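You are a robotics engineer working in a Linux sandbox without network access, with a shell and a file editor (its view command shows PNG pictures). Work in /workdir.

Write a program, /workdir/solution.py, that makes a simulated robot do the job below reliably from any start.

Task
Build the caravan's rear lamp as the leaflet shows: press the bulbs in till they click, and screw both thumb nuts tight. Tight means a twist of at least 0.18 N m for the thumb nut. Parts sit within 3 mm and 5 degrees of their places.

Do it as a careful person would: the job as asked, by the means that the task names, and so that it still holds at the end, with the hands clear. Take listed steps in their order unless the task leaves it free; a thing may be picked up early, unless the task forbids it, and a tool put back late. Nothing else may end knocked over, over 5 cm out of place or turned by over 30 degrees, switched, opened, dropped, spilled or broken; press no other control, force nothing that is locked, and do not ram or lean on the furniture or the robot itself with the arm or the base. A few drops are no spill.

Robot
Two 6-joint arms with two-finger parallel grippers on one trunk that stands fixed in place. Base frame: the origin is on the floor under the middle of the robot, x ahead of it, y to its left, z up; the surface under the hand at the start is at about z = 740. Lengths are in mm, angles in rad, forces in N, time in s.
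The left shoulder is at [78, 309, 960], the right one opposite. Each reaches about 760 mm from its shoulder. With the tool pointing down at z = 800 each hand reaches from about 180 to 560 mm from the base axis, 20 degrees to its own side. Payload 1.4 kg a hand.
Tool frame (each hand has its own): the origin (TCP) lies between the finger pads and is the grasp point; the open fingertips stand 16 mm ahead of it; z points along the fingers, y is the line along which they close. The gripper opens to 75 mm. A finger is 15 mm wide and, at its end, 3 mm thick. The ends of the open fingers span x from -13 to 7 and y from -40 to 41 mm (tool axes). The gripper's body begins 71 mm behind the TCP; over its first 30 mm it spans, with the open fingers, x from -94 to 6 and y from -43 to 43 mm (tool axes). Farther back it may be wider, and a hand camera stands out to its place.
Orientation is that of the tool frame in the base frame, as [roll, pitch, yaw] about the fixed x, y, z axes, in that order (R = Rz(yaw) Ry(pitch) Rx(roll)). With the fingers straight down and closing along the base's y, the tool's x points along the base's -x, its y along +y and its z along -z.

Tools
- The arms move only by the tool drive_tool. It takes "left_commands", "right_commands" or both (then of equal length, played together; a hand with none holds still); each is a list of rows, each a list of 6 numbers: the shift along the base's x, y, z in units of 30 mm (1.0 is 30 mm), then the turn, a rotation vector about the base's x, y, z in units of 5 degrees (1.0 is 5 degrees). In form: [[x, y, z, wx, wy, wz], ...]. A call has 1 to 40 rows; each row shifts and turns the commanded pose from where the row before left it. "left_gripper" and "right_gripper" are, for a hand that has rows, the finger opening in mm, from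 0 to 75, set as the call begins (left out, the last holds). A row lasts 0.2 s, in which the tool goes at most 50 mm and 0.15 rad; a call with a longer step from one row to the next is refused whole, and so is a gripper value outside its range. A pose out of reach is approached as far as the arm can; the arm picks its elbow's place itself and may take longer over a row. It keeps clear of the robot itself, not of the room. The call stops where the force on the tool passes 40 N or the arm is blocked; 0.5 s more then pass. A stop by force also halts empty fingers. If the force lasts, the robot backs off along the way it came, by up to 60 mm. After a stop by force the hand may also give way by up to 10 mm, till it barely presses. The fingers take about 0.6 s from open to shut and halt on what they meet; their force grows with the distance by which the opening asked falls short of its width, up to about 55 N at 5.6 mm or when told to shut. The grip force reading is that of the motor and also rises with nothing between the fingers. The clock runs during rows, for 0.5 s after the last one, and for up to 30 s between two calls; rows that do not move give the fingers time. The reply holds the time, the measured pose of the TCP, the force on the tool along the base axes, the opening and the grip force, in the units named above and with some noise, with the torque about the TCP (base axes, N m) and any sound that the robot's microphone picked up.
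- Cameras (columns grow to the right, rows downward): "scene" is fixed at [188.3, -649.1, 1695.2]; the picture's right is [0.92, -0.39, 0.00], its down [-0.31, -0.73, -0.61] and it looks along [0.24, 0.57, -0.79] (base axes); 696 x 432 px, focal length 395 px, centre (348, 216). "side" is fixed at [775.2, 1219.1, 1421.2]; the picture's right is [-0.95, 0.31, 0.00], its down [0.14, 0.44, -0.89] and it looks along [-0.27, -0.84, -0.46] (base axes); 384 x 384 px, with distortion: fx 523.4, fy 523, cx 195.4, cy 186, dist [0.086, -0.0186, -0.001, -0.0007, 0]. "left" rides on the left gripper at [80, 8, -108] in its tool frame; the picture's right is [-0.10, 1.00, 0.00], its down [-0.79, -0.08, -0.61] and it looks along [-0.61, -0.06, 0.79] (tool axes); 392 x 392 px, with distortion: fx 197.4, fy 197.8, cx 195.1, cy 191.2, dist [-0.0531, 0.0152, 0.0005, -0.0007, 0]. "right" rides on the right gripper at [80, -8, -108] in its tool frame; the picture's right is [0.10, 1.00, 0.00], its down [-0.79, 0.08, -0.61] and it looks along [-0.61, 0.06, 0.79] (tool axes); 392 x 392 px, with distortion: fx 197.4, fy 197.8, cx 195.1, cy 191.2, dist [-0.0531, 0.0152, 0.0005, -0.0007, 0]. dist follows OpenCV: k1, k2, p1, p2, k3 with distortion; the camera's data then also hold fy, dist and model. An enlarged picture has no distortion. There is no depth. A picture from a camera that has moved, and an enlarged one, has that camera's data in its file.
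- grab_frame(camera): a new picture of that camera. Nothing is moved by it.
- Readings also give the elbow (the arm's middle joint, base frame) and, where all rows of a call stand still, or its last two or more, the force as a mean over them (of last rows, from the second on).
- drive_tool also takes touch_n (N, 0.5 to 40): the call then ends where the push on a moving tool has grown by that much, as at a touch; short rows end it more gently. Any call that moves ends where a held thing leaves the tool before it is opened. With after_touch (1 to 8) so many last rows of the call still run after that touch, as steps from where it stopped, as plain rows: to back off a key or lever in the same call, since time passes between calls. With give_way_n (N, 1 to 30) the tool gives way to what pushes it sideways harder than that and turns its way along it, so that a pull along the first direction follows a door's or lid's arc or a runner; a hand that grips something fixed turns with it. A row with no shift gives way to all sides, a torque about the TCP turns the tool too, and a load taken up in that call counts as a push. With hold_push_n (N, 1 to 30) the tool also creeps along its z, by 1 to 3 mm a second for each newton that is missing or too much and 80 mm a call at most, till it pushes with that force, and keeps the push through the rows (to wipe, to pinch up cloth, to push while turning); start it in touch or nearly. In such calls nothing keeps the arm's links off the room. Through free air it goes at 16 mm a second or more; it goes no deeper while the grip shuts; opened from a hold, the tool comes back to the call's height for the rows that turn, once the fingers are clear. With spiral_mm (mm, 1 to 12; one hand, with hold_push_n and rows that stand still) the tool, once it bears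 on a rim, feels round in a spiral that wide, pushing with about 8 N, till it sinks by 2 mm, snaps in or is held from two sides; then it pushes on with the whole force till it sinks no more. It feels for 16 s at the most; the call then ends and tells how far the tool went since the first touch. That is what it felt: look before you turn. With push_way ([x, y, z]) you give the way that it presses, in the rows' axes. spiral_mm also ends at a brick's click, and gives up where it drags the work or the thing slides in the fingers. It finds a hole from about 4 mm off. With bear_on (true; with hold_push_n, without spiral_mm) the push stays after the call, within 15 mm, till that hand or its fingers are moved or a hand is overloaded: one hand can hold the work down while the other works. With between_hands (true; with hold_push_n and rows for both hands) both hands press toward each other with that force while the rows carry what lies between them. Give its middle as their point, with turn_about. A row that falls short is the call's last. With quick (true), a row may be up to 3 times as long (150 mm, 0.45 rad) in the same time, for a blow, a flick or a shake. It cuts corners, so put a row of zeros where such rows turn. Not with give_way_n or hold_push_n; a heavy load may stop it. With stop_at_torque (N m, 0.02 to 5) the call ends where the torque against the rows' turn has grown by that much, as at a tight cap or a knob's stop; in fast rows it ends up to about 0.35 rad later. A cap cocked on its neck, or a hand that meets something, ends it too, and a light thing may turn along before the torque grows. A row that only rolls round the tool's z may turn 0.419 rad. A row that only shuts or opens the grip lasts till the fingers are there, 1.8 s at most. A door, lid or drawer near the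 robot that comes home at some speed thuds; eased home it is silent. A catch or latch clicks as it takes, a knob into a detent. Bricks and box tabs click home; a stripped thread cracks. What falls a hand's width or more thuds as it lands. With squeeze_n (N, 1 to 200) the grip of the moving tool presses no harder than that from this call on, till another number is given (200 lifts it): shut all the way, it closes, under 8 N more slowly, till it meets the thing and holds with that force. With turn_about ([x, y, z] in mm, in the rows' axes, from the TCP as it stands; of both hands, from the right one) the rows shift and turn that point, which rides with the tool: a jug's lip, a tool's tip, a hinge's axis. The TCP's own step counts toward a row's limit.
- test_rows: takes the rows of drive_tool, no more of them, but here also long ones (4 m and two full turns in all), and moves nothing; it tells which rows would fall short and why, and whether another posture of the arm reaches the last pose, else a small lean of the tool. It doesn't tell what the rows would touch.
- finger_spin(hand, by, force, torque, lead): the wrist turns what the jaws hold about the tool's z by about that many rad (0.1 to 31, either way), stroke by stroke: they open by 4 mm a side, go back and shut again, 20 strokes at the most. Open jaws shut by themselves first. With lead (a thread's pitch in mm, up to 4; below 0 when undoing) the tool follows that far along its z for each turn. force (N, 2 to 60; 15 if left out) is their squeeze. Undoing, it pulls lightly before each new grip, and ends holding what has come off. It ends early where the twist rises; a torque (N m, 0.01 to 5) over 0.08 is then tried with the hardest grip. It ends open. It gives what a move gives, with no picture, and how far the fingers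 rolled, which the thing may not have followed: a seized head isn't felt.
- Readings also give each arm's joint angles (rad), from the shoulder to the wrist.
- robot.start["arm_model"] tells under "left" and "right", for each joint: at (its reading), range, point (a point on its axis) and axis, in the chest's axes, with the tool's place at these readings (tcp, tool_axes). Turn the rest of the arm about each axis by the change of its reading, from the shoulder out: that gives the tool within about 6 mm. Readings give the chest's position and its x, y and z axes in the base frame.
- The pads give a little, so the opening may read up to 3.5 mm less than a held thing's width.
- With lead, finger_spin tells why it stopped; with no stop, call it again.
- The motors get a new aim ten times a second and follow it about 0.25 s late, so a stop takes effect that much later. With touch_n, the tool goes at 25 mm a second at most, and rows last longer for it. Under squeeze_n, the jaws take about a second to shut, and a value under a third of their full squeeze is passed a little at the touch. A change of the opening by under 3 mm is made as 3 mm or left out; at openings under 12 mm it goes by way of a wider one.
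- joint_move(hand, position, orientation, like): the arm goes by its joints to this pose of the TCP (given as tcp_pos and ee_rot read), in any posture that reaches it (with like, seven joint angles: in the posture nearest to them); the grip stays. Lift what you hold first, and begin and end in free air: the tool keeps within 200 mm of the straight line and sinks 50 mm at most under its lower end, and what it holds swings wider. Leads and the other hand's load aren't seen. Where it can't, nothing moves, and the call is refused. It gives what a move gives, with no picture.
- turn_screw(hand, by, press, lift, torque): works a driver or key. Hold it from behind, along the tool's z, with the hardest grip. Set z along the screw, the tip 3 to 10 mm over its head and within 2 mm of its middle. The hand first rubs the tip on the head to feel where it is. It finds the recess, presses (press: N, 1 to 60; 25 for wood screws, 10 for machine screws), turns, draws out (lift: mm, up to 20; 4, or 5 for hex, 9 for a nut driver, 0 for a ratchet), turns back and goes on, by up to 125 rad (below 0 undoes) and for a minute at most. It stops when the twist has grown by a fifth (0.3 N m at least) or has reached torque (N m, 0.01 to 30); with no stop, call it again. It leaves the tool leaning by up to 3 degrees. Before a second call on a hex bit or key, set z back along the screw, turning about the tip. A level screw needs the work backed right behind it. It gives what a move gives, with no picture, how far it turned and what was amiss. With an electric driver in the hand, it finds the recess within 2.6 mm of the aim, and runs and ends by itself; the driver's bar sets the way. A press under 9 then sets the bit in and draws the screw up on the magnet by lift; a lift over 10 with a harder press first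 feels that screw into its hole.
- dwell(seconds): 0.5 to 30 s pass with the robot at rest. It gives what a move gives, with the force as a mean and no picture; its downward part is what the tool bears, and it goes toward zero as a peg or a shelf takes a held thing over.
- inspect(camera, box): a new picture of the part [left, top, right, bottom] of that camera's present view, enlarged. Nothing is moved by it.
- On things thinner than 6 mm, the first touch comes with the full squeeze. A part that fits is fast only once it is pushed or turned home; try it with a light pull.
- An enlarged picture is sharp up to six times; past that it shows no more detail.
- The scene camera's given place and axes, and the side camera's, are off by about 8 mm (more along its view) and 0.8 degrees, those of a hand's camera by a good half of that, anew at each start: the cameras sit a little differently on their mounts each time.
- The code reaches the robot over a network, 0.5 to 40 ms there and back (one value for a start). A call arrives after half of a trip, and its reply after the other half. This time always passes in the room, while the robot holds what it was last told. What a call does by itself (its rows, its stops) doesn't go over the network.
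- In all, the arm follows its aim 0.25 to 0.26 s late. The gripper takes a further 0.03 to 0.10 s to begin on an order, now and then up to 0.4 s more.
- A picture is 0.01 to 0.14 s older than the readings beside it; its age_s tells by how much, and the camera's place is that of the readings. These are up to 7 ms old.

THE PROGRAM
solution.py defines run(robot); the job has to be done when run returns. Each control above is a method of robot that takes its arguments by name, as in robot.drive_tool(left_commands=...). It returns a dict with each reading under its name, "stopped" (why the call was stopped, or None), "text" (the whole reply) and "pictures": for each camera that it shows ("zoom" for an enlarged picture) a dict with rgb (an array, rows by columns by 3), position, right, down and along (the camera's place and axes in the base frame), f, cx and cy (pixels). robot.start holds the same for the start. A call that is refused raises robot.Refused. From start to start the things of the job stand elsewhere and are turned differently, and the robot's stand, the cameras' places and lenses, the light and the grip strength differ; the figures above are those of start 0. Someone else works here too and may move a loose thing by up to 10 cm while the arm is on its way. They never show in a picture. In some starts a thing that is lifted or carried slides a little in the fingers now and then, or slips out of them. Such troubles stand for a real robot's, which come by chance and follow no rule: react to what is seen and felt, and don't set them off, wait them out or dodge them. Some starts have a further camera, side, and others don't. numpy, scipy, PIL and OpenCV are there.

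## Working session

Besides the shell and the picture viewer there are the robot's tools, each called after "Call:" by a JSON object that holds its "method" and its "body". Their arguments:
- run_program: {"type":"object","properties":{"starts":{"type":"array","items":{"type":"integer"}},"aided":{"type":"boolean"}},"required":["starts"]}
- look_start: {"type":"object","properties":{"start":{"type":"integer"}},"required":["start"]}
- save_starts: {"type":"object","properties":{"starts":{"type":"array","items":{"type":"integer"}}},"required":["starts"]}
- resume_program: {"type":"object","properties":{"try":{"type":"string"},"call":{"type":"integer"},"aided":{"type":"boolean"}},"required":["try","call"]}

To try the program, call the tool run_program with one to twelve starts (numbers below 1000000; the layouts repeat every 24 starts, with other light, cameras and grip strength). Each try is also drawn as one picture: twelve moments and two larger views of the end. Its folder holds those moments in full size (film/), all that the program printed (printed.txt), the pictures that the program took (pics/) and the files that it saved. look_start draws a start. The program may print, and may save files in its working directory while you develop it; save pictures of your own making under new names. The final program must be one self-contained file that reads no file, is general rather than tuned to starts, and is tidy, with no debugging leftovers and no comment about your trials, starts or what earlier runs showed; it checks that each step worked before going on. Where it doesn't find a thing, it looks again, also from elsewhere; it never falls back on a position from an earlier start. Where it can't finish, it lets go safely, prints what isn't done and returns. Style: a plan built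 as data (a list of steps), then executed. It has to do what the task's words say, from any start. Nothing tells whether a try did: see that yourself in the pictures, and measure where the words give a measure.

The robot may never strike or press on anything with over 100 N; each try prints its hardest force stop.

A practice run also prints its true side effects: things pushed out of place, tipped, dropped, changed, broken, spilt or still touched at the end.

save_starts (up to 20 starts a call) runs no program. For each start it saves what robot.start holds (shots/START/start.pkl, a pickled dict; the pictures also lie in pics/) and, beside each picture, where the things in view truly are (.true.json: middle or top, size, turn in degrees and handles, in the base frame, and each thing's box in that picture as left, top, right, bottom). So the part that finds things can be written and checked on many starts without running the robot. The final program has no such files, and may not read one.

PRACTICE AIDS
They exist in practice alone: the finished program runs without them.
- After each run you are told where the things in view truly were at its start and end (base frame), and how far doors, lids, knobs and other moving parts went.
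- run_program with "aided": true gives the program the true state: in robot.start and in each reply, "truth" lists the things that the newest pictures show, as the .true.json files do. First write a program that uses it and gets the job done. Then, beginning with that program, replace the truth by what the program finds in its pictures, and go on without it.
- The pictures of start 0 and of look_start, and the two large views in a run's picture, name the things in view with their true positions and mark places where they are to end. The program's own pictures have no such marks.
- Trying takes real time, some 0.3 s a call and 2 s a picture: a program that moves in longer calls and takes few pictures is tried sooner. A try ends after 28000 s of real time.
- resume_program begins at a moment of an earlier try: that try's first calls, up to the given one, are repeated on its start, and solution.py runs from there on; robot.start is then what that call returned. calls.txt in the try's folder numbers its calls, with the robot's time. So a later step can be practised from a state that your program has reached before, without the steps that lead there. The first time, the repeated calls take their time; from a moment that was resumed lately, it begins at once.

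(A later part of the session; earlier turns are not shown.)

```bash
cd /workdir && cat src/j_hands.py src/k_job.py
```

```text
# ---------------------------------------------------------------- taking, setting down and fitting

NUT_OPENING = 43
TIGHT = 0.40         # N m as read: the 0.18 asked for, the joints' friction and a margin


def reach_round(arm, T):
    """Bring the open fingers down round a part. Returns whether they got there."""
    arm.line(raised(T, 2), step=8)
    arm.settle(T)
    miss = moved(arm.tool(), FINGERTIPS) - moved(T, FINGERTIPS)
    note("reached", miss)
    return miss[2] < 4 and norm(miss) < 6


def slip_over(bench, arm, thing, take):
    """The same for fingers that barely span the part, with tries to either side."""
    for aside in (0, 1, -1, 2, -2):
        arm.poise(raised(thing.T @ take, 9), FINGERTIPS, 7)
        if not aside and not bench.look_at(arm, thing):
            break
        T = thing.T @ take
        miss = arm.land(T, FINGERTIPS, 9, 0, aside * T[:3, 1])
        note("SLIP OVER", aside, miss)
        if miss[2] < 4:
            return True
        arm.relax()
        arm.line(raised(T, 20), step=6)
    return False


def pick(bench, thing, move):
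    """Take the thing. Returns False, with the thing's place corrected, if it lies too far from where it was thought."""
    arm, grip, kind, thought = move.arm, move.grip, thing.kind, thing.T
    hover = arm.above(thought @ move.take, 60)
    bench.travel(arm, hover, grip.opening)
    if not bench.look_at(arm, thing):
        raise Trouble(f"the {thing.kind.name} is not where it was")
    if thing.kind is not kind:
        return False
    spins = thing.T @ grip.spins if kind.period != 360 else thing.T[None]
    thing.T = spins[norm(spins - thought, axis=(1, 2)).argmin()]
    change = log(inv(thought) @ thing.T)
    if norm(change[3:]) > 7 or norm(change[:3]) > 7 * DEG:
        return False
    T = thing.T @ move.take
    arm.line(arm.above(T, 30))
    snug = grip.fits and grip.opening - grip.most < 3
    if not (slip_over(bench, arm, thing, move.take) if snug else reach_round(arm, T)):
        arm.relax()
        arm.line(arm.above(T, 40), step=8)
        return False
    T = thing.T @ move.take
    arm.grip(0, squeeze_n=grip.squeeze)
    note("gripped", arm.value("opening"), arm.value("grip_force"))
    if not grip.least < arm.value("opening") < grip.most:
        raise Trouble(f"the fingers closed to {arm.value('opening')} mm on the {thing.kind.name}")
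    error = log(inv(T) @ arm.tool())
    arm.load, arm.grasp, arm.hold = thing, grip, inv(move.take @ exp(error * [0, 1, 0, 1, 0, 1]))
    arm.line(raised(T, 20), step=8)
    arm.line(arm.above(T, 60))
    bench.look_at_load(arm, fresh=True)
    return True


def withdraw(arm, opening):
    """Stop pushing, open the fingers and lift them clear."""
    arm.relax()
    T = arm.tool()
    if arm.load:
        arm.load.T, arm.load = T @ arm.hold, None
    arm.grip(opening)
    arm.line(raised(T, 22), step=6)
    arm.line(arm.above(T, 65))


def tool_for(arm, place, put):
    """The tool pose that brings the load, as it really sits, to the place; spun like the planned pose put."""
    spin = yaw_of(put @ arm.hold)
    if arm.load.kind in (FRAME, *LENSES):
        spin = np.round(spin / np.pi) * np.pi
    return place @ pose(R=turn(2, spin)) @ inv(arm.hold)


def set_down(bench, move):
    arm, thing = move.arm, move.arm.load
    bench.travel(arm, arm.above(tool_for(arm, move.place, move.put), 40))
    bench.look_at_load(arm)
    T = tool_for(arm, move.place, move.put)
    arm.line(raised(T, 8), step=8)
    miss = arm.lower(T, (0, 0, 0), 0, 1.5)
    note("set down", miss)
    if norm(miss) > 15:
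        raise Trouble(f"the {thing.kind.name} does not come down on the table")
    withdraw(arm, move.grip.opening)
    thing.T = move.place
    if move.rights:
        thing.kind = thing.kind.righter


def fetch(bench, things, goal, lift):
    """Get one of the things into a grip that can fit it at the goal, by way of other places on the table if need be."""
    for _ in range(14):
        plans = itertools.chain(((thing, next_move(bench.arms, thing, goal, bench.things, lift)) for thing in things),
                                ((thing, first_hold(bench.arms, thing, bench.things)) for thing in things))
        thing, move = next((plan for plan in plans if plan[1]), (None, None))
        if move is None:
            break
        things = [thing]
        note("move", thing.kind.name, thing.T[:3, 3], move.merit, move.arm.hand, move.place is goal, move.grip.opening,
             np.degrees(np.arccos(-(thing.T @ move.take)[2, 2])), move.place is not None and np.degrees(np.arccos(-(move.place @ move.put)[2, 2])))
        if pick(bench, thing, move):
            if move.place is goal:
                return move
            set_down(bench, spare_place(move.arm, bench.others()) if move.place is None else move)
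    raise Trouble("no part is found that can be taken to its place")


def get_past(bench, move, step, rim):
    """Bring the load down past an edge this high over its seat; where it catches, lift it and try a little aside."""
    arm, lamp, y = move.arm, bench.lamp.T, step.seat[1, 3]
    low = max(rim - 13, step.short)
    for across, along in ((0, 0), (0, 1.2), (0, -1.2), (1, 0), (-1, 0), (0, 2.4), (0, -2.4)):
        bench.look_at_load(arm)
        foot = arm.hold[:3, 3]
        arm.poise(raised(tool_for(arm, lamp @ step.seat, move.put), rim), foot, 7)
        seen = bench.sight_lamp(arm, ((y - 70, y + 70), (-185, 185)))
        lamp = bench.lamp.T if seen is None else seen
        T = tool_for(arm, lamp @ step.seat, move.put)
        miss = arm.land(raised(T, low), foot, rim - low, 3.0, across * T[:3, 1] + along * np.cross(UP, T[:3, 1]))
        if miss[2] < 4 and rim == step.rims[-1] and low > step.short:
            miss = arm.lower(raised(T, step.short), foot, 0, 3.0)
        note("INSERT", int((across, along) != (0, 0)), miss, rim, arm.value("force"), (arm.commanded() - arm.motors()) * 1e3)
        if miss[2] < 2.5 and norm(miss[:2]) < 5:
            return True
        arm.relax()
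        arm.line(raised(T, min(step.lift, rim + 12)), step=6)
    return False


def insert(bench, move, step):
    """Put the load into its seat on the lamp."""
    arm = move.arm
    T = tool_for(arm, bench.lamp.T @ step.seat, move.put)
    bench.travel(arm, arm.above(T, step.lift + 18))
    arm.line(raised(T, step.lift), step=8)
    if not all(get_past(bench, move, step, rim) for rim in step.rims):
        arm.line(raised(T, step.lift), step=6)
        raise Trouble(f"the {arm.load.kind.name} does not go into its seat")


def press_home(arm, T, foot):
    """Press harder and harder, as far as the joints allow, till a click is heard."""
    for force in range(6, 37, 3):
        q = arm.bearing(T, force, foot)
        if abs(q - arm.joints(T)).max() > 0.2 or arm.drive([q] * 2, may_stop=True) or arm.clicked:
            break
    note("pushed", force, moved(arm.tool(), foot) - moved(T, foot), arm.value("force"), arm.reply.get("heard"))


def press_from_above(bench, bulb):
    """Take a bulb that stands in its socket with upright fingers and press it home."""
    options = [(arm, *rate(arm, UPRIGHT, bulb.T, bench.others(bulb), 25)) for arm in bench.arms]
    arm, merit, tools = max(options, key=lambda option: option[1].max())
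    T = bulb.T @ tools[merit.argmax()]
    bench.travel(arm, arm.above(T, 45), UPRIGHT.opening)
    arm.line(arm.above(T, 25))
    if reach_round(arm, T):
        arm.grip(0, squeeze_n=UPRIGHT.squeeze)
        press_home(arm, arm.tool(), moved(inv(T), bulb.T[:3, 3]))
    withdraw(arm, min(arm.value("opening") + 10, UPRIGHT.opening))


def strokes(bench, nut):
    """The arm and the tool poses, clockwise round the stud, of the longest stroke that there is room for."""
    spins, best = pose(R=turn(2, np.arange(0, -720, -4) * DEG)), (0, None, None)
    for arm, lean in itertools.product(bench.arms, range(10, 31, 4)):
        tools = nut.T @ spins @ middle(0, 14) @ pose(R=leaning(0, lean * DEG)) @ pose([2, 0, -9])
        free = (arm.slack(raised(tools, 6)) > 0.06) & (abs(arm.joints(tools)[:, 5]) < 1.7)
        free[free] = clearance(tools[free], hand_points(arm.hand, NUT_OPENING), bench.others(nut)) > 5
        for able, run in itertools.groupby(range(len(free)), free.__getitem__):
            run = list(run)
            if able and len(run) - lean / 2 + 5 > best[0]:
                best = len(run) - lean / 2 + 5, arm, tools[run]
    if best[0] < 3:
        raise Trouble("no hand has room to turn the thumb nut")
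    note("strokes", best[1].hand, len(best[2]) * 4, np.degrees(np.arccos(-best[2][0, 2, 2])))
    return best[1:]


def twist(arm, tools, force=0.0, **options):
    """Lead the tool through these poses. Returns whether it was stopped."""
    q = arm.joints(tools)
    push = [arm.bearing(T, force, FINGERTIPS) for T in tools[1:]]
    return arm.drive(push + LAG * np.tanh(np.diff(q, axis=0) / 0.002), **options)


def screw_down(bench, nut):
    """Turn the nut stroke by stroke, in small steps wherever it resists, till the twist read is enough.

    Returns the arm that did it."""
    arm, tools = strokes(bench, nut)
    at, last, torques = len(tools) // 2, len(tools) - 1, [0.0]
    bench.travel(arm, arm.above(tools[at], 45), NUT_OPENING)
    arm.line(arm.above(tools[at], 22))
    if not reach_round(arm, tools[at]):
        raise Trouble("the fingers do not get round the thumb nut")
    for _ in range(10 * 90 // last + 2):
        twist(arm, tools[np.linspace(at, 0, at // 4 + 2).astype(int)], quick=True)
        arm.grip(0, squeeze_n=45)
        if abs(arm.value("opening") - 27) > 3:
            raise Trouble(f"the fingers closed to {arm.value('opening')} mm on the thumb nut")
        at, checking = 0, 0
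        while at < last:
            if checking or max(torques[-2:]) > 0.2:
                twist(arm, tools[at:at + 2])
                at, checking = at + 1, max(checking - 1, 0)
            elif twist(arm, tools[np.linspace(at, last, (last - at) // 2 + 2).astype(int)], 1.5, stop_at_torque=0.22, may_stop=True):
                at, checking = max(at, norm((tools - arm.tool())[:, :3, :3], axis=(1, 2)).argmin()), 2
            else:
                at = last
            torques.append(arm.value("ft_torque")[2])
            if not checking and min(torques[-2:]) > 0.8 * TIGHT and np.mean(torques[-2:]) > TIGHT:
                note("TIGHT", torques[-10:])
                withdraw(arm, NUT_OPENING)
                return arm
        note("stroke", len(torques), torques[-3:], arm.value("force"), arm.value("opening"), (arm.tool() - tools[at])[:3, 3], arm.reply.get("heard"))
        arm.relax()
        arm.grip(NUT_OPENING)
    raise Trouble("the thumb nut turns without getting tight")


# ---------------------------------------------------------------- the job


@dataclass
class Step:
    words: str
    action: object
    kind: Kind = None
    seat: np.ndarray = None      # the part's place on the lamp
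    lift: float = 0.0            # how high over its seat the part is free of the rest
    rims: tuple = ()             # how high over its seat it may catch on edges
    short: float = 0.0           # how far short of its seat it may come to rest before it is fastened


def find_lamp(bench, step):
    bench.calibrate()


def find_parts(bench, step):
    bench.survey()


def put_on(bench, step):
    if count(step.kind, bench.things) < step.kind.number:       # a part that left the fingers may stand in the seat
        part = Thing(step.kind, bench.lamp.T @ step.seat, fitted=True)
        bench.things.append(part)
        if bench.in_place(bench.out or bench.arms[0], part, step.short):
            return
        bench.things.remove(part)
    loose = [thing for thing in bench.things if thing.kind.name == step.kind.name and not thing.fitted]
    move = fetch(bench, sorted(loose, key=lambda thing: -thing.T[1, 3]), bench.lamp.T @ step.seat, step.lift)
    arm, part = move.arm, move.arm.load
    for hand in bench.arms:
        hand.clicked = False
    insert(bench, move, step)
    withdraw(arm, min(arm.value("opening") + 17, 75))
    part.T = bench.lamp.T @ step.seat
    part.fitted = bench.in_place(arm, part, step.short)
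    if not part.fitted:
        raise Trouble(f"the {part.kind.name} is not seen in its place")


def part_of(bench, step):
    fitted = [thing for thing in bench.things if thing.kind is step.kind and thing.fitted]
    return min(fitted, key=lambda thing: norm(thing.T - bench.lamp.T @ step.seat))


def click_in(bench, step):
    if not bench.clicked():
        press_from_above(bench, part_of(bench, step))
    if not bench.clicked():
        raise Trouble("the bulb does not click")


def tighten(bench, step):
    nut = part_of(bench, step)
    if not bench.in_place(screw_down(bench, nut), nut):
        raise Trouble("the thumb nut is stiff but has not run down")


def look_over(bench, step):
    for thing in bench.things:
        if thing.kind in (*LENSES, FRAME) and not bench.in_place(bench.out or bench.arms[0], thing):
            raise Trouble(f"the {thing.kind.name} is no longer seen in its place")


def across(y, z):
    return pose([0, y, z], turn(2, np.pi / 2))


PLAN = [
    Step("lamp found", find_lamp),
    Step("parts found", find_parts),
    *(Step(f"reflector {i} over its socket", put_on, REFLECTOR, pose([0, y, PAD_TOP]), lift=25, rims=(13,))
      for i, y in enumerate(SOCKETS, 1)),
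    *(step for i, y in enumerate(SOCKETS, 1) for step in (
        Step(f"bulb {i} in its socket", put_on, BULB, pose([0, y, PAD_TOP]), lift=28, rims=(13,), short=6),
        Step(f"bulb {i} clicked home", click_in, BULB, pose([0, y, PAD_TOP])))),
    *(Step(f"{kind.name} over bulb {i}", put_on, kind, across(y, DECK), lift=66, rims=(27,))
      for i, (y, kind) in enumerate(zip(SOCKETS, (ORANGE, RED, WHITE, RED)), 1)),
    Step("frame over the lenses", put_on, FRAME, across(0, 24), lift=64, rims=(54, 26)),
    *(step for i, y in enumerate(STUDS, 1) for step in (
        Step(f"thumb nut {i} on its stud", put_on, NUT, pose([0, y, 36]), lift=26, rims=(14,), short=6),
        Step(f"thumb nut {i} tight", tighten, NUT, pose([0, y, 36])))),
    Step("lamp looked over", look_over),
]


def clear_hands(bench):
    """Put down whatever is held and park the arm."""
    arm = bench.out
    if arm is None:
        return
    if arm.load:
        arm.relax()
        arm.line(arm.above(arm.tool(), 20), step=6)
        set_down(bench, spare_place(arm, bench.others()))
    elif bench.room(arm, arm.tool()[None])[0] < 20:
        withdraw(arm, arm.value("opening") + 15 * (arm.value("opening") > 4))
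    bench.park(arm)


def attempt(bench, step, tries):
    """Do a step; after a trouble, free the hands, look the table over and try again. Returns whether it was done."""
    for tried in range(tries):
        try:
            if tried:
                clear_hands(bench)
                if step.kind:
                    bench.survey()
                    note("CHECK", bench, PLAN.index(step))
            step.action(bench, step)
            return True
        except (Trouble, bench.robot.Refused, ValueError) as trouble:
            print(f"{step.words}: {trouble}")
            note("TROUBLE", step.words, trouble)
    return False


def work(bench, steps):
    """Do the steps in order till one fails. Returns those that are not done."""
    for done, step in enumerate(steps):
        if not attempt(bench, step, 6 if step.kind else 2):
            return steps[done:]
        note("CHECK", bench, PLAN.index(step) + 1)
    return []


def run(robot):
    bench = Bench(robot)
    undone = work(bench, PLAN)
    last = Step("hands clear", lambda bench, step: clear_hands(bench))
    if not attempt(bench, last, 3):
        undone.append(last)
    print("Not done: " + "; ".join(step.words for step in undone) if undone else "The lamp is built.")
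```

```bash
cd /workdir && cat src/i_bench.py src/f_kit.py
```

```text
# ---------------------------------------------------------------- the bench: what is where, and getting about

PARK = (-35, 8)
SURVEY = ((40, 24), (45, 4), (5, 24), (5, 4), (-30, 24), PARK)      # swing toward the middle and lean (degrees)
FURTHER = ((60, -12), (25, -12), (22, 14), (20, 40), (-12, 40), (-12, -12), (-55, -8), (-55, 20))


def posture(hand, swing, lean):
    return np.array([SIDE[hand] * swing * DEG, 0.25, 1.45, np.pi - lean * DEG - 1.7, 0, 0])


class Bench:
    def __init__(self, robot):
        self.robot, self.calibration = robot, Calibration(robot)
        self.arms = list(self.calibration.arms.values())
        self.lamp = Thing(BASE, self.calibration.lamp(), fitted=True)
        self.things = [self.lamp, STAND, UNSEEN]
        self.out = None                      # the arm that is away from its parking place

    def others(self, *but):
        held = [arm.load for arm in self.arms]
        return [thing for thing in self.things if thing not in held and thing not in but]

    def clicked(self):
        """Whether a click has been heard since the last part was brought to the lamp."""
        return any(arm.clicked for arm in self.arms)

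    # -- moving

    def room(self, arm, poses):
        """How far hand and load stay from everything at these poses of the tool."""
        points = hand_points(arm.hand, arm.value("opening"))
        if arm.load:
            points = np.vstack([points, moved(arm.hold, outside(arm.load.kind))])
        return np.minimum(clearance(poses, points, self.others()), headroom(poses, points))

    def travel(self, arm, T, opening=None):
        """Go to T through free air, the other arm parked."""
        if self.out not in (None, arm):
            self.park(self.out)
        self.out = arm
        ends = np.array([arm.tool(), T])
        at_ends, routes = self.room(arm, ends), []
        plenty = 45 if arm.load and arm.load.kind is FRAME else 30
        for rise, fall in ((0, 0), (50, 0), (0, 50), (50, 50), (110, 50), (50, 110), (110, 110), (180, 110), (180, 180)):
            stops = [arm.joints(arm.above(P, up) if up else P) for P, up in zip(ends[[0, 0, 1, 1]], (0, rise, fall, 0))]
            way = arm.tool(np.vstack([np.linspace(a, b, 30) for a, b in zip(stops, stops[1:])]))
            swing = norm((way[:, None] - ends)[..., :3, :] * [100, 100, 100, 1], axis=(2, 3))
            need = np.minimum((at_ends - 3 + swing / 4).min(1), plenty)
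            routes.append(((self.room(arm, way) - need).min(), stops))
            if routes[-1][0] >= 0:
                break
        stops = max(routes, key=lambda route: route[0])[1]
        note("travel", len(routes), max(route[0] for route in routes), at_ends)
        arm.sweep([np.clip(q, LOW, HIGH) for q in stops[1:]], grip=opening)

    def park(self, arm):
        self.out = arm
        self.travel(arm, arm.tool(posture(arm.hand, *PARK)), None if arm.load else 75)
        self.out = None

    def viewpoints(self, arm, targets, ahead, number):
        """Free poses, as unlike as can be, that have one of the targets this far ahead of the fingers."""
        n, draw = 3000, RANDOM.uniform
        P = targets[RANDOM.integers(len(targets), size=n)]
        way = P - waist(arm.hand)
        R = (leaning(np.arctan2(way[:, 1], way[:, 0]), draw(-15, 45, n) * DEG)
             @ turn(0, draw(-40, 40, n) * DEG) @ turn(2, draw(-100, 100, n) * DEG))
        offset = np.c_[draw(-0.1, 0.5, n), draw(-0.2, 0.2, n), np.ones(n)] * draw(*ahead, (n, 1))
        T = pose(P - (R @ offset[..., None])[..., 0], R)
        T = T[arm.slack(T) > 0.1]
        T = T[self.room(arm, T) >= 40]
        Q, chosen = arm.joints(T) * [1, 1, 1, 1, 1, 0.5], [0]
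        while len(chosen) < min(number, len(T)):
            chosen.append(np.min([norm(Q - Q[k], axis=1) for k in chosen], 0).argmax())
        return T[chosen[:len(T)]]

    # -- looking

    def shoot(self, arm):
        arm.rest()
        w, h = arm.frame.size
        return Shot(arm, [arm.picture([left, 0, left + 0.55 * w, 0.55 * h]) for left in (0, 0.45 * w)])

    def screens(self, arm, *but):
        """All that may stand before the arm's camera."""
        eye = inv(arm.camera())
        bodies = arm.screens() + [b for thing in self.others(*but) for b in placed(thing.kind.shape, eye @ thing.T)]
        if arm.load and arm.load not in but:
            bodies += placed(arm.load.kind.shape, inv(arm.lens()) @ arm.hold)
        return bodies

    def sight_lamp(self, arm, spans=((-185, 0), (0, 185)), guess=None):
        """Measure the lamp from where the arm is and learn from it. Returns its pose as seen, or None."""
        arm.rest()
        T, H, scatter = self.calibration.linear(arm, self.calibration.state)
        doubt = 4 * (H @ self.calibration.cover @ H.T + scatter)
        if guess is not None:
            T, doubt = inv(arm.camera()) @ guess, spread(2, 2, 10, 15)
        screens = self.screens(arm, self.lamp)
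        if np.trace(doubt[3:, 3:]) > 60:
            T = seek([arm.picture()], LAMP, T, doubt, screens, 0.8, 30).T
        views = [arm.close_up(moved(T, [[x, y, DECK] for x in (-50, 50) for y in span]), 5) for span in spans]
        found = fit(views, LAMP, T, doubt + spread(0.3, 0.3, 1, 1), screens, 8)
        note("lamp", arm.hand, found.share, found.count, (arm.camera() @ found.T)[:3, 3] - self.lamp.T[:3, 3], show=(views, LAMP, found.T, screens))
        if found.share < 0.7 or found.count < 80:
            return None
        self.calibration.learn(arm, found.T, found.info)
        shift = self.calibration.lamp() @ inv(self.lamp.T)
        for thing in self.things:
            if thing.fitted:
                thing.T = shift @ thing.T
        return arm.camera() @ found.T

    def calibrate(self):
        """Find the lamp, and from many sights of it the errors of both arms."""
        for arm in self.arms:
            arm.sweep([posture(arm.hand, *PARK)], grip=75)
        for arm in self.arms:
            sights = 0
            for swing, lean in SURVEY[:4] + ((25, 30), (55, 20)):
                arm.sweep([posture(arm.hand, swing, lean)])
                if sights:
                    sights += self.sight_lamp(arm) is not None
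                    if sights == 3:
                        break
                    continue
                for _, guess in itertools.islice(likely_places([self.shoot(arm)], BASE, [], np.arange(-20, 21, 2) * DEG), 2):
                    if arm is self.arms[0]:
                        self.calibration.state[:3] = *guess[:2, 3], yaw_of(guess)
                    sights = int(self.sight_lamp(arm, guess=guess) is not None)
                    if sights:
                        break
            if not sights:
                raise Trouble(f"the {arm.hand} camera does not find the lamp's base")
            self.out = arm
            for T in self.viewpoints(arm, moved(self.lamp.T, [[0, y, DECK] for y in SOCKETS]), (110, 220), 9):
                self.travel(arm, T)
                self.sight_lamp(arm)
            self.park(arm)

    def survey(self):
        """Find all loose things anew; while some are missing, look from other places too."""
        shots, kept = [], [thing for thing in self.things if thing.fitted or thing.kind in (STAND.kind, LEAFLET)]
        for postures in (SURVEY, FURTHER):
            for arm, (swing, lean) in itertools.product(self.arms, postures):
                self.travel(arm, arm.tool(posture(arm.hand, swing, lean)), 75)
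                shots.append(self.shoot(arm))
            self.things = list(kept)
            find_things(shots, self.things)
            note("survey", [k.name for k in LOOSE if count(k, self.things) < k.number], shots=shots)
            if all(count(kind, self.things) == kind.number for kind in LOOSE):
                break

    def look_at(self, arm, thing):
        """Measure a thing on the table from close by, and how it lies. Returns whether it is there."""
        kind = thing.kind
        arm.rest()
        view = arm.close_up(moved(inv(arm.camera()) @ thing.T, outside(kind)), 30 if kind.righter else 18)
        shot = Shot(arm, [view], self.screens(arm))
        found = measure(shot, thing, self.others(thing))
        note("look", kind.name, found and (ways_to_lie(kind).index(found[0]), found[1][:3, 3] - thing.T[:3, 3]),
             show=([view], kind.shape, inv(shot.camera) @ (found[1] if found else thing.T), self.screens(arm, thing)),
             raw=(shot, ways_to_lie(kind).index(kind), thing.T))
        if found:
            thing.kind, thing.T = found
        return bool(found)

    def look_at_load(self, arm, fresh=False):
        """Measure how the load sits in the fingers; unless the grip is fresh, only a clear change counts."""
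        kind, eye = arm.load.kind, inv(arm.lens())
        view = arm.close_up(moved(eye @ arm.hold, outside(kind)), 18)
        screens, play = self.screens(arm, arm.load), np.diag(np.square([0.7 * DEG, 2 * DEG, 0.7 * DEG, 1, 0.5, 1]))
        slides = [pose(-arm.tool()[2, :3] * [way, 0, way]) for way in (0, 4, 8, 12, 16)]
        slides += [pose([0, 0, 8], turn(1, angle * DEG)) @ pose([0, 0, -8]) for angle in (-24, -12, 12, 24)]
        still, *slid = (fit([view], kind.outline, eye @ slide @ arm.hold, carried(2 * play, slide @ arm.hold), screens, 12)
                        for slide in slides)
        best = max(slid, key=lambda found: found.share)
        if best.share > max(0.7, still.share + 0.22) and norm((best.T - still.T)[:3, 3]) > 4.5:
            note("SLID", best.share, still.share, log(arm.lens() @ best.T @ inv(arm.hold))[3:])
            arm.hold, fresh = arm.lens() @ best.T, True
        guess, doubt = eye @ arm.hold, carried(play, arm.hold)
        same = fit([view], kind.shape, guess, doubt * 1e-4, screens, 3)
        found = seek([view], kind.shape, guess, doubt, screens, 0.7, 5)
        note("load", kind.name, found.share, found.count, log(arm.lens() @ found.T @ inv(arm.hold)) / [DEG, DEG, DEG, 1, 1, 1], same.share, still.share, show=([view], kind.shape, found.T, screens), raw=(view, guess, found.T, arm.hold, arm.tool(), screens))
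        if found.share > max(0.4, 0 if fresh else same.share + 0.15):
            arm.hold = arm.lens() @ found.T

    def in_place(self, arm, thing, proud=0.0):
        """Whether a part is seen in its place on the lamp, or up to proud above it: from here, or else from elsewhere."""
        for T in (None, *self.viewpoints(arm, thing.T[None, :3, 3], (90, 150), 3)):
            if T is not None:
                self.travel(arm, T)
            arm.rest()
            C = inv(arm.camera()) @ thing.T
            view, screens = arm.close_up(moved(C, outside(thing.kind))), self.screens(arm, thing)
            found = max((fit([view], thing.kind.outline, C @ pose([0, 0, up]), spread(0.7, 1.5, 1, 2), screens, 12)
                         for up in (0, 3, 6)), key=lambda found: found.share)
            off = log(inv(C) @ found.T)
            note("placed", thing.kind.name, found.share, found.count, off[3:], show=([view], thing.kind.outline, found.T, screens))
            if found.share > 0.55 and found.count > 25 and norm(off[3:5]) < 3 and -3.5 < off[5] < proud + 4:
                return True
        return False


# ---------------------------------------------------------------- the kit


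@dataclass(eq=False)
class Kind:
    name: str
    number: int
    shape: list          # what the cameras see
    lumps: list          # what the hands keep clear of
    tint: str            # its colour against the table
    level: float         # the height at which that colour is sought
    period: float        # the turn about the vertical after which it looks much the same (degrees; 0: any)
    rest: np.ndarray = field(default_factory=pose)      # how it lies on the table
    righter: object = None                              # if it has fallen over: the kind that is one move nearer upright

    def outline(self):
        """The shape for pictures with any background."""
        shape = [copy.copy(solid) for solid in self.shape]
        for solid in shape:
            solid.cue, solid.glossy = solid.cue and "any", False
        return shape


@dataclass(eq=False)
class Thing:
    kind: Kind
    T: np.ndarray
    fitted: bool = False


def lens_kind(colour, number, cue, tint):
    shape = [block(55.6, 55.6, (0, 57.6), rounding=2.6, cue=cue, glossy=True)]
    shape += [block(55, 4, (0, 3.8), (0, y), cue=cue) for y in (-29.8, 29.8)]
    return Kind(colour + " lens", number, shape, [lump(56, 56, (0, 58)), lump(56, 64, (0, 4))], tint, 32, 90)


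BASE = Kind("lamp base", 1, LAMP, [lump(96, 364, (0, DECK)), lump(50, 236, (0, PAD_TOP))]
            + [lump(20, 20, (0, SOCKET_TOP), (0, y), 10) for y in SOCKETS]
            + [lump(14, 14, (0, STUD_TOP), (0, y), 7) for y in STUDS], "dark", DECK, 180)
LEAFLET = Kind("leaflet", 1, [block(110, 420, (-1, 0), (55, 0), cue="grey"), block(225, 424, (-1, 4), (212, 0))],
               [lump(325, 420, (-150, 0), (162, 0))], "pale", 12, 360, pose(R=turn(1, -55 * DEG)))
FRAME = Kind("frame", 1, [block(258, 6.6, (0.2, 11.1), (0, y), cue="dark") for y in (-32.2, 32.2)]
             + [block(7.5, 70, (0.2, 11.1), (x, 0), cue="dark") for x in (-125.2, 125.2)]
             + [block(55, 35.5, (0, 11.2), (x, 0), cue="dark") for x in (-149.4, 149.4)],
             [lump(259, 72, (0, 12)), lump(356, 36, (0, 12))], "dark", 6, 180)
HOLDER = Kind("bulb holder", 1, [block(43.6, 135.5, (0, 15.6), cue="dark")], [lump(44, 136, (0, 16))], "dark", 8, 180)
ORANGE, RED = lens_kind("orange", 1, "red", "orange"), lens_kind("red", 2, "red", "red")
WHITE = lens_kind("white", 1, "grey", "pale")
LENS_BODY = [block(56, 56, (0, 58))]
REFLECTOR = Kind("reflector", 4, [drum(45.3, (22.2,), cue="grey"), drum(45, (0, 21))],
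                 [lump(46, 46, (0, 22), corner=23)], "pale", 22, 0)
NUT = Kind("thumb nut", 2, [rings([(16, 4.5), (27.9, 6), (27.9, 15), (26.4, 16)], cue="warm"),
                            drum(16, (0, 4.5), cue="any", weight=0.7),
                            *(drum(6.9, (z,), cue="any", weight=3) for z in (0, 16))],
           [lump(28, 28, (0, 16), corner=14)], "brass", 11, 0)
GLASS = 33.5         # the middle of a bulb's glass, above its foot
BULB = Kind("bulb", 4, [rings([(15, 19.9), (24.5, 28.1), (24.9, GLASS), (24.2, 38.1), (13.5, 44.2), (8, 45.4)], cue="grey"),
                        drum(14.8, (0, 19.9), cue="grey")],
            [lump(25, 25, (21, 46), corner=12.5), lump(15, 15, (0, 21), corner=7.5)], "pale", 11, 360,
            pose([0, 0, 12.6], turn(1, 81 * DEG)) @ pose([0, 0, -GLASS]))
LENSES = (RED, ORANGE, WHITE)
LOOSE = (LEAFLET, FRAME, HOLDER, RED, ORANGE, WHITE, REFLECTOR, NUT, BULB)
STAND = Thing(Kind("robot's stand", 1, [block(400, 1200, (0, 160))], [lump(440, 1200, (0, 180))], "dark", 0, 0),
              on_table(-40, 0))
UNSEEN = Thing(Kind("table before it is looked over", 1, [], [lump(2000, 2000, (0, 60)), lump(600, 2000, (0, 280), (1000, 0))],
                    "dark", 0, 0), on_table(0, 0))


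def fallen(righter, tilt):
    """The thumb nut as it lies when tilted so."""
    R = turn(1, tilt * DEG)
    low = (np.vstack([solid.points for solid in NUT.shape]) @ R[2]).min()
    return replace(NUT, rest=pose([-10 * R[0, 2], 0, -low], R), period=360 * (tilt < 180), righter=righter)


NUT_ON_SIDE = fallen(NUT, 90)
FALLEN_NUTS = (fallen(NUT_ON_SIDE, 180), NUT_ON_SIDE, fallen(NUT, 45))


def ways_to_lie(kind):
    return (NUT, *FALLEN_NUTS) if kind.name == NUT.name else (kind,)
```

```bash
cd /workdir && cat src/d_arm.py src/e_room.py; cat dev/t35.py; cat dev/st.py; cat tools/lg
```

```text
# ---------------------------------------------------------------- the arms

STICK = np.array([5, 15, -15, 12, 8, 8]) * 1e-3     # lag at which a joint breaks free (rad)
LAG = np.array([4, 12.5, 9, 6, 6.5, 6.5]) * 1e-3    # and by which it trails once it moves
STIFF = np.array([80, 80, 80, 15, 10, 10]) * 1e3    # N mm for each rad that a joint is held from its command
SHOULDER = np.eye(6)[1]
ENCODER = np.array([0.7, 0.6, 0.6, 1.2, 1.2, 0.8]) * 1e-3


def camera_of(picture):
    u, _, vt = np.linalg.svd(np.array([picture["right"], picture["down"], picture["along"]], float).T)
    return pose(picture["position"], u @ vt)


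def reading_of(reply, hand):
    roll, pitch, yaw = reply[hand + "_ee_rot"]
    return pose(reply[hand + "_tcp_pos"], turn(2, yaw) @ turn(1, pitch) @ turn(0, roll))


def weight_torque(q):
    """Roughly what the arm's own weight puts on shoulder, elbow and pitch (N m)."""
    q = np.moveaxis(np.asarray(q), -1, 0)
    pitch = 1.7 * np.sin(q[1] + q[2] + q[3])
    elbow = pitch + 5.1 * np.sin(q[1] + q[2] - CRANK)
    return np.stack([elbow + 8.5 * np.sin(q[1]), elbow, pitch], -1)


class Arm:
    """One arm. Poses are true ones; Calibration finds its errors: zeros, camera, sag, play and footing."""

    DOUBT = np.r_[np.array([1.5, 1, 1.2, 3, 2.5, 5]) * DEG, [0.45 * DEG] * 3, 4, 4, 7,
                  np.array([0.02, 0.04, 0.1, 0.04, 0.5, 0.8, 0.1]) * DEG, 3, 3, 2]
    USUAL = np.r_[np.zeros(12), np.array([0.05, 0.02, 0.33, 0.09]) * DEG, np.zeros(6)]

    def __init__(self, robot, hand, errors):
        self.robot, self.hand, self.errors = robot, hand, errors
        self.reply = robot.start
        self.command = reading_of(self.reply, hand)
        self.mount = inv(self.command) @ camera_of(robot.start["pictures"][hand])
        self.frame = View(robot.start["pictures"][hand])
        self.play, self.rested, self.bias = 0.0, None, np.zeros(6)
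        self.clicked = False
        self.load, self.grasp, self.hold = None, None, None      # the thing held, its grip, its pose in the tool's frame

    def value(self, name):
        return self.reply[f"{self.hand}_{name}"]

    def motors(self):
        return inverse(self.hand, reading_of(self.reply, self.hand))

    def offsets(self, q, errors=None):
        e = self.errors if errors is None else errors
        sag = weight_torque(q) * e[12:15]
        return e[:6] + np.concatenate([np.full_like(sag[..., :1], -e[15] * self.play), sag, 0 * sag[..., :2]], -1)

    def tool(self, q=None, errors=None):
        q = self.motors() if q is None else q
        return self.footing(errors) @ forward(self.hand, q + self.offsets(q, errors))

    def footing(self, errors=None):
        hub = pose(waist(self.hand))
        return hub @ exp((self.errors if errors is None else errors)[16:22]) @ inv(hub)

    def lens(self, errors=None):
        """The camera in the tool's frame."""
        return self.mount @ exp((self.errors if errors is None else errors)[6:12])

    def joints(self, T):
        """Motor angles that bring the tool to T."""
        q = inverse(self.hand, inv(self.footing()) @ T)
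        return q - self.offsets(q - self.offsets(q))

    def slack(self, T):
        """How far the joints stay from their ends at T (rad); below zero it is out of reach."""
        q = self.joints(T)
        return np.minimum(q - LOW, HIGH - q).min(-1)

    def take(self, reply):
        before = self.motors()[0]
        self.reply = reply
        self.clicked |= any(sound in str(reply.get("heard")) for sound in ("snap", "click"))
        self.play = np.clip(self.play + (self.motors()[0] - before) / 0.003, -1, 1)
        if reply["stopped"]:
            self.command = reading_of(reply, self.hand)
        if self.load and (self.value("opening") < self.grasp.least or "left the tool" in str(reply["stopped"])):
            lost, self.load = self.load, None
            raise Trouble(f"the {lost.kind.name} has slipped out of the fingers")
        return reply

    def drive(self, angles, grip=None, may_stop=False, **options):
        """Lead the command through these motor angles, one set a row. Returns whether it was stopped."""
        path = [self.command]
        for T in forward(self.hand, np.clip(np.array(angles) + self.bias, LOW - [0, 0, STRETCH, 0, 0, 0], HIGH)):
            A, way = path[-1], log(inv(path[-1]) @ T)
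            n = int(max(norm(way[:3]) / 0.14, norm(way[3:]) / 48)) + 1
            path += [between(A, T, i / n) for i in range(1, n)] + [T]
        for first in range(1, len(path), 40):
            rows = []
            for T in path[first:first + 40]:
                twist = log(pose(R=T[:3, :3] @ self.command[:3, :3].T))[:3]
                rows.append([*((T[:3, 3] - self.command[:3, 3]) / 30).tolist(), *(twist / (5 * DEG)).tolist()])
                self.command = T
            call = {self.hand + "_commands": rows, **options}
            if grip is not None:
                call[self.hand + "_gripper"] = float(np.clip(grip, 0, 75))
            if self.take(self.robot.drive_tool(**call))["stopped"]:
                if not may_stop:
                    raise Trouble(self.reply["stopped"])
                return True
        return False

    def commanded(self):
        return inverse(self.hand, self.command) - self.bias

    def sweep(self, waypoints, step=40.0, **options):
        """Go through these motor angles, evenly in the joints."""
        path, a = [], self.commanded()
        for b in waypoints:
            fine = forward(self.hand, np.linspace(a, b, 21))
            pace = max(np.max(abs(log(inv(A) @ B)) / ([0.085] * 3 + [step * 0.7] * 3)) for A, B in zip(fine, fine[1:]))
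            path += list(np.linspace(a, b, int(20 * pace) + 2)[1:])
            a = b
        return self.drive(path, **options)

    def straight(self, q, T, step):
        """Commands for a straight way from the motor angles q to T, each joint ahead by what it trails."""
        A, B = forward(self.hand, q), forward(self.hand, self.joints(T))
        way = log(inv(A) @ B)
        n = int(max(norm(way[:3]) / 0.1, norm(way[3:]) / step)) + 1
        q = inverse(self.hand, np.array([between(A, B, i / n) for i in range(n + 1)]))
        return q[1:] + LAG * np.tanh(np.diff(q, axis=0) * n / 0.005)

    def line(self, T, step=15.0, **options):
        return self.drive(self.straight(self.motors(), T, step), **options)

    def shake(self, q, which=np.ones(6), gain=0.0):
        """Swing these joints' commands about q ever less, so that they come to rest near it in spite of sticking.

        A nearly straight elbow is left out: its torque would be read as a large force on the tool."""
        which = which * [1, 1, q[2] > LOW[2], 1, 1, 1]
        swing = np.array([1.5 * (1 - i / 8) * (-1) ** i for i in range(9)])
        self.drive(q + swing[:, None] * STICK * which)
        self.bias = np.clip(self.bias + gain * which * np.clip(q - self.motors(), -0.008, 0.008), -0.012, 0.012)

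    def settle(self, T):
        """In free air, bring the tool to rest close to T."""
        for _ in range(4):
            self.shake(self.joints(T), gain=0.25)
            note("settle", (self.tool() - T)[:3, 3])
            if norm((self.tool() - T)[:3, 3] * [1, 1, 0.6]) < 1.3:
                break

    def levers(self, q, point):
        """How a point of the tool moves with each joint."""
        return slopes(lambda a: moved(self.tool(a), point), q)

    def poise(self, T, point, height):
        """Come to rest this high over T, on the arc along which the shoulder alone would take the tool there."""
        q = self.joints(T)
        q += SHOULDER * height / self.levers(q, point)[2, 1]
        self.line(raised(self.tool(q), 2))
        self.shake(q, gain=0.25)

    def aim(self, target, point, within=0.45, tries=8):
        """Trim the wrist till the shoulder alone, going down, would bring a point of the tool to the target."""
        for attempt in range(tries):
            q, way = self.motors(), target - moved(self.tool(), point)
            levers = self.levers(q, point)
            change = np.r_[0, 0, 0, np.linalg.solve(levers[:, [1, 3, 4]], way)[1:], 0]
            misses = abs(change) * norm(levers - np.outer(levers[:, 1], levers[2] / levers[2, 1]), axis=0)
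            which = misses > 0.6 * within
            height = -way[2] + levers[2] @ change
            note("aim", attempt, misses[3:5], -way[2])
            if height < 2.5:
                self.drive([q + SHOULDER * ((5 - height) / levers[2, 1] - LAG * (1 + attempt / 3))] * 2)
            elif norm(misses) < within:
                break
            else:
                self.shake(q + change * which, which, 0.25)

    def above(self, T, height):
        """T raised, and drawn in toward the arm as far as reach demands."""
        inward = (waist(self.hand) - T[:3, 3]) * [1, 1, 0]
        options = pose(np.outer(np.arange(0, 100, 4), inward / norm(inward)) + height * UP) @ T
        return options[np.minimum(self.slack(options), 0.08).argmax()]

    def grip(self, opening, **options):
        return self.drive([self.commanded()] * 2, opening, **options)

    def rest(self):
        """Let the arm come to a stand, unless it has just done so."""
        if self.rested is not self.reply:
            self.drive([self.commanded()])
            self.rested = self.reply

    def bearing(self, T, force, point):
        """The command with which the tool, held up at T, bears straight down on a point of it with this force."""
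        q = self.joints(T)
        return q - force * self.levers(q, point)[2] / STIFF

    def lower(self, T, point, first, force):
        """Bring the tool down to T, the first millimetres by the shoulder alone, and bear on it there.

        Returns how far the point of the tool stays from its place."""
        q = self.motors()
        dropped = q - SHOULDER * first / self.levers(q, point)[2, 1]
        start = np.linspace(q, dropped, 3) + SHOULDER * LAG
        way = self.straight(dropped, T, 4)
        push = self.bearing(T, force, point) - self.joints(T)
        self.drive([*start, *way, *(way[-1] + np.linspace(0.5, 1, 2)[:, None] * push)])
        return moved(self.tool(), point) - moved(T, point)

    def land(self, T, point, rim, force, aside):
        """From the poised pose, go down to T past an edge rim above it, aiming this far aside of the true way."""
        target = moved(T, point) + rim * UP + aside
        self.aim(target, point)
        return self.lower(T, point, (moved(self.tool(), point) - target)[2] + 2, force)

    def relax(self):
        """Command the pose that the tool has, so that it no longer pushes."""
        self.take(self.robot.joint_move(hand=self.hand, position=self.value("tcp_pos"), orientation=self.value("ee_rot"),
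                                        like=self.value("joint angles")))
        self.command = reading_of(self.reply, self.hand)

    def camera(self):
        return self.tool() @ self.lens()

    def picture(self, box=None, finest=np.inf):
        box = [0, 0, *self.frame.size] if box is None else box
        reply = self.robot.inspect(camera=self.hand, box=[int(v) for v in box])
        return View(reply["pictures"]["zoom"], finest)

    def close_up(self, X, margin=15):
        """An enlarged picture round the points X, given in the camera's frame."""
        X = np.c_[X[:, :2], np.maximum(X[:, 2], 20)]
        p, size = self.frame.pixels(X), self.frame.size
        pad = margin * self.frame.f / X[:, 2].min()
        low, high = np.clip(p.min(0) - pad, 0, size), np.clip(p.max(0) + pad, 0, size)
        side = int(np.clip((high - low).max(), 66, size.min()))
        corner = np.clip((low + high - side) // 2, 0, size - side)
        return self.picture([*corner, *(corner + side)], 3 * X[:, 2].mean())

    def screens(self):
        """The gripper as it stands before its own camera."""
        return placed(gripper(self.value("opening")), inv(self.lens()))


class Calibration:
    """A Kalman filter over the lamp's place and both arms' errors, fed by pictures of the lamp."""

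    def __init__(self, robot):
        n = len(Arm.DOUBT)
        self.state = np.r_[0, 0, 0, Arm.USUAL, Arm.USUAL]
        self.cover = np.diag(np.r_[100, 100, 0.3, Arm.DOUBT, Arm.DOUBT] ** 2)
        self.slices = {hand: slice(3 + i * n, 3 + (i + 1) * n) for i, hand in enumerate(SIDE)}
        self.arms = {hand: Arm(robot, hand, self.state[part]) for hand, part in self.slices.items()}

    def lamp(self):
        return on_table(*self.state[:3])

    def expect(self, arm, state, q):
        errors = state[self.slices[arm.hand]]
        return inv(arm.tool(q, errors) @ arm.lens(errors)) @ on_table(*state[:3])

    def linear(self, arm, state):
        """The lamp as expected in the arm's camera, its slopes by the state, and the readings' scatter."""
        q = arm.motors()
        T = self.expect(arm, state, q)
        H = slopes(lambda s: log(inv(T) @ self.expect(arm, s, q)), state)
        G = slopes(lambda a: log(inv(T) @ self.expect(arm, state, a)), q) * ENCODER
        return T, H, G @ G.T + spread(0.02, 0.02, 0.1, 0.1)

    def learn(self, arm, seen, info):
        """Take in the lamp's pose as seen by the arm's camera."""
        state = self.state.copy()
        for _ in range(3):
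            T, H, scatter = self.linear(arm, state)
            gain = self.cover @ H.T @ inv(H @ self.cover @ H.T + scatter + inv(info + 1e-6 * np.eye(6)))
            state = self.state + gain @ (log(inv(T) @ seen) + H @ (state - self.state))
        self.state[:] = state
        self.cover = self.cover - gain @ H @ self.cover


# ---------------------------------------------------------------- room to move


def skin(solids, step):
    """Points about a step apart all over these bodies."""
    corners, filling = [], []
    for solid in solids:
        hull = ConvexHull(solid.points)
        corners.append(solid.points[hull.vertices])
        for triangle in solid.points[hull.simplices]:
            n = int(2 * norm(triangle - np.roll(triangle, 1, 0), axis=1).max() / step) + 1
            filling.append(np.array([(i, j, n - i - j) for i in range(n + 1) for j in range(n + 1 - i)]) @ triangle / n)
    kept = np.zeros((0, 3))
    for points, gap in ((np.vstack(corners), min(step / 2, 4)), (np.vstack(filling), step)):
        for p in points:
            if not (norm(kept - p, axis=1) < gap).any():
                kept = np.vstack([kept, p])
    return kept


def lump(dx, dy, z, at=(0, 0), corner=0.0):
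    """An upright box with round corners, as an obstacle: middle, half sizes, corner radius."""
    return np.array([*at, (z[0] + z[1]) / 2]), np.array([dx, dy, z[1] - z[0]]) / 2, corner


def distance(X, middle, half, corner):
    q = abs(X - middle) - half + [corner, corner, 0]
    x, y, z = q[..., 0], q[..., 1], q[..., 2]
    flat = np.hypot(np.maximum(x, 0), np.maximum(y, 0)) + np.minimum(np.maximum(x, y), 0) - corner
    return np.hypot(np.maximum(flat, 0), np.maximum(z, 0)) + np.minimum(np.maximum(flat, z), 0)


def clearance(poses, points, things, enough=50.0):
    """For each pose, how far the points that ride on it stay from the things."""
    X = moved(poses, points)
    gap = np.full(len(poses), enough)
    low, high = X.min(1), X.max(1)
    for thing in things:
        for middle, half, corner in thing.kind.lumps:
            centre, reach = moved(thing.T, middle), abs(thing.T[:3, :3]) @ half + enough
            near = ((low < centre + reach) & (high > centre - reach)).all(1)
            if near.any():
                gap[near] = np.minimum(gap[near], distance(moved(inv(thing.T), X[near]), middle, half, corner).min(1))
    return gap


def headroom(poses, points):
    return moved(poses, points)[..., 2].min(-1) - TABLE


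FINGERTIPS = np.array([-2.5, 0, 16])
FINGER = skin([Solid([(x, y, z) for z, xs, thick in ((16, (-10, 5), 3), (-22, (-23, 7), 9)) for x in xs for y in (0, thick)])], 8)
KNUCKLE = skin([Solid([(x, y, z) for z, xs, thick in ((-22, (-23, 7), 9), (-70, (-88, 7), 14)) for x in xs for y in (0, thick)])], 16)
PALM = skin([block(100, 86, (-101, -71), (-44, 0)), drum(70, (-190, -101), (-44, 0))], 25)
EYE = skin([block(26, 26, (-121, -95), (80, 0)), block(70, 8, (-116, -108), (30, 0))], 14)


def hand_points(hand, opening):
    finger = np.vstack([FINGER, KNUCKLE]) + [0, opening / 2, 0]
    return np.vstack([finger, finger * [1, -1, 1], PALM, EYE + [0, -8 * SIDE[hand], 0]])


exec(open('/workdir/dev/st.py').read())
b=state('029_start9',775); arm=b.arms[0]
def reach(kind,grips,yaw,centre=0):
    lo,hi=660,780
    while hi-lo>2:
        r=(lo+hi)/2; T=on_table(60+r,-300,yaw*DEG)@pose([centre,0,0])@kind.rest
        if any(rate(arm,g,T,[],25)[0].max()>-1 for g in grips): lo=r
        else: hi=r
    return round(lo)
Y=range(0,360,30)

def best(kind,g,r,yaw,centre=0):
    T=on_table(60+r,-300,yaw*DEG)@pose([centre,0,0])@kind.rest; m,t=rate(arm,g,T,[],25); P=T@t[m.argmax()]
    return round(np.degrees(np.arccos(-P[2,2]))),round(np.degrees(np.arcsin(P[2,1]))),np.round(arm.joints(P),2)

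import time; t0=time.time(); S=stretches(BULB); print([len(g.poses) for g in S],time.time()-t0)
R=[reach(BULB,S,y,10.5) for y in Y]; print(R,best(BULB,S[0],R[6]-3,180,10.5))
print('nut',reach(NUT,stretches(NUT),0),'refl',reach(REFLECTOR,stretches(REFLECTOR),0))
t=[t for t in b.things if t.kind is BULB and not t.fitted][0]
for d in (0,3,6,9):
    u=Thing(BULB,pose([d,-d,0])@t.T); t0=time.time(); m=first_hold(b.arms,u,b.others(t)); print(d,m and (m.merit,moved(inv(m.take),[0,0,GLASS]),arm.joints(u.T@m.take)),time.time()-t0)
# load a checkpoint offline:  bench=state(run,n)
import sys,os; sys.path.insert(0,'/workdir/dev'); os.chdir('/tmp')
import harness as H, pickle, glob
from built import *
import built
built.note=lambda *a,**k:None
class R: start=None; Refused=KeyError
H.SPY=type('S',(),{})()
def state(run,n): return H.load(run,n)[0]
#!/bin/bash
# compact log: lg RUN [pattern]
grep -E "${2:-TROUBLE|STOPPED|HEARD [^s]|INSERT [1-9]|pushed|TIGHT|survey|strokes}" /workdir/runs/$1/log.txt | cut -c1-${3:-170}
```

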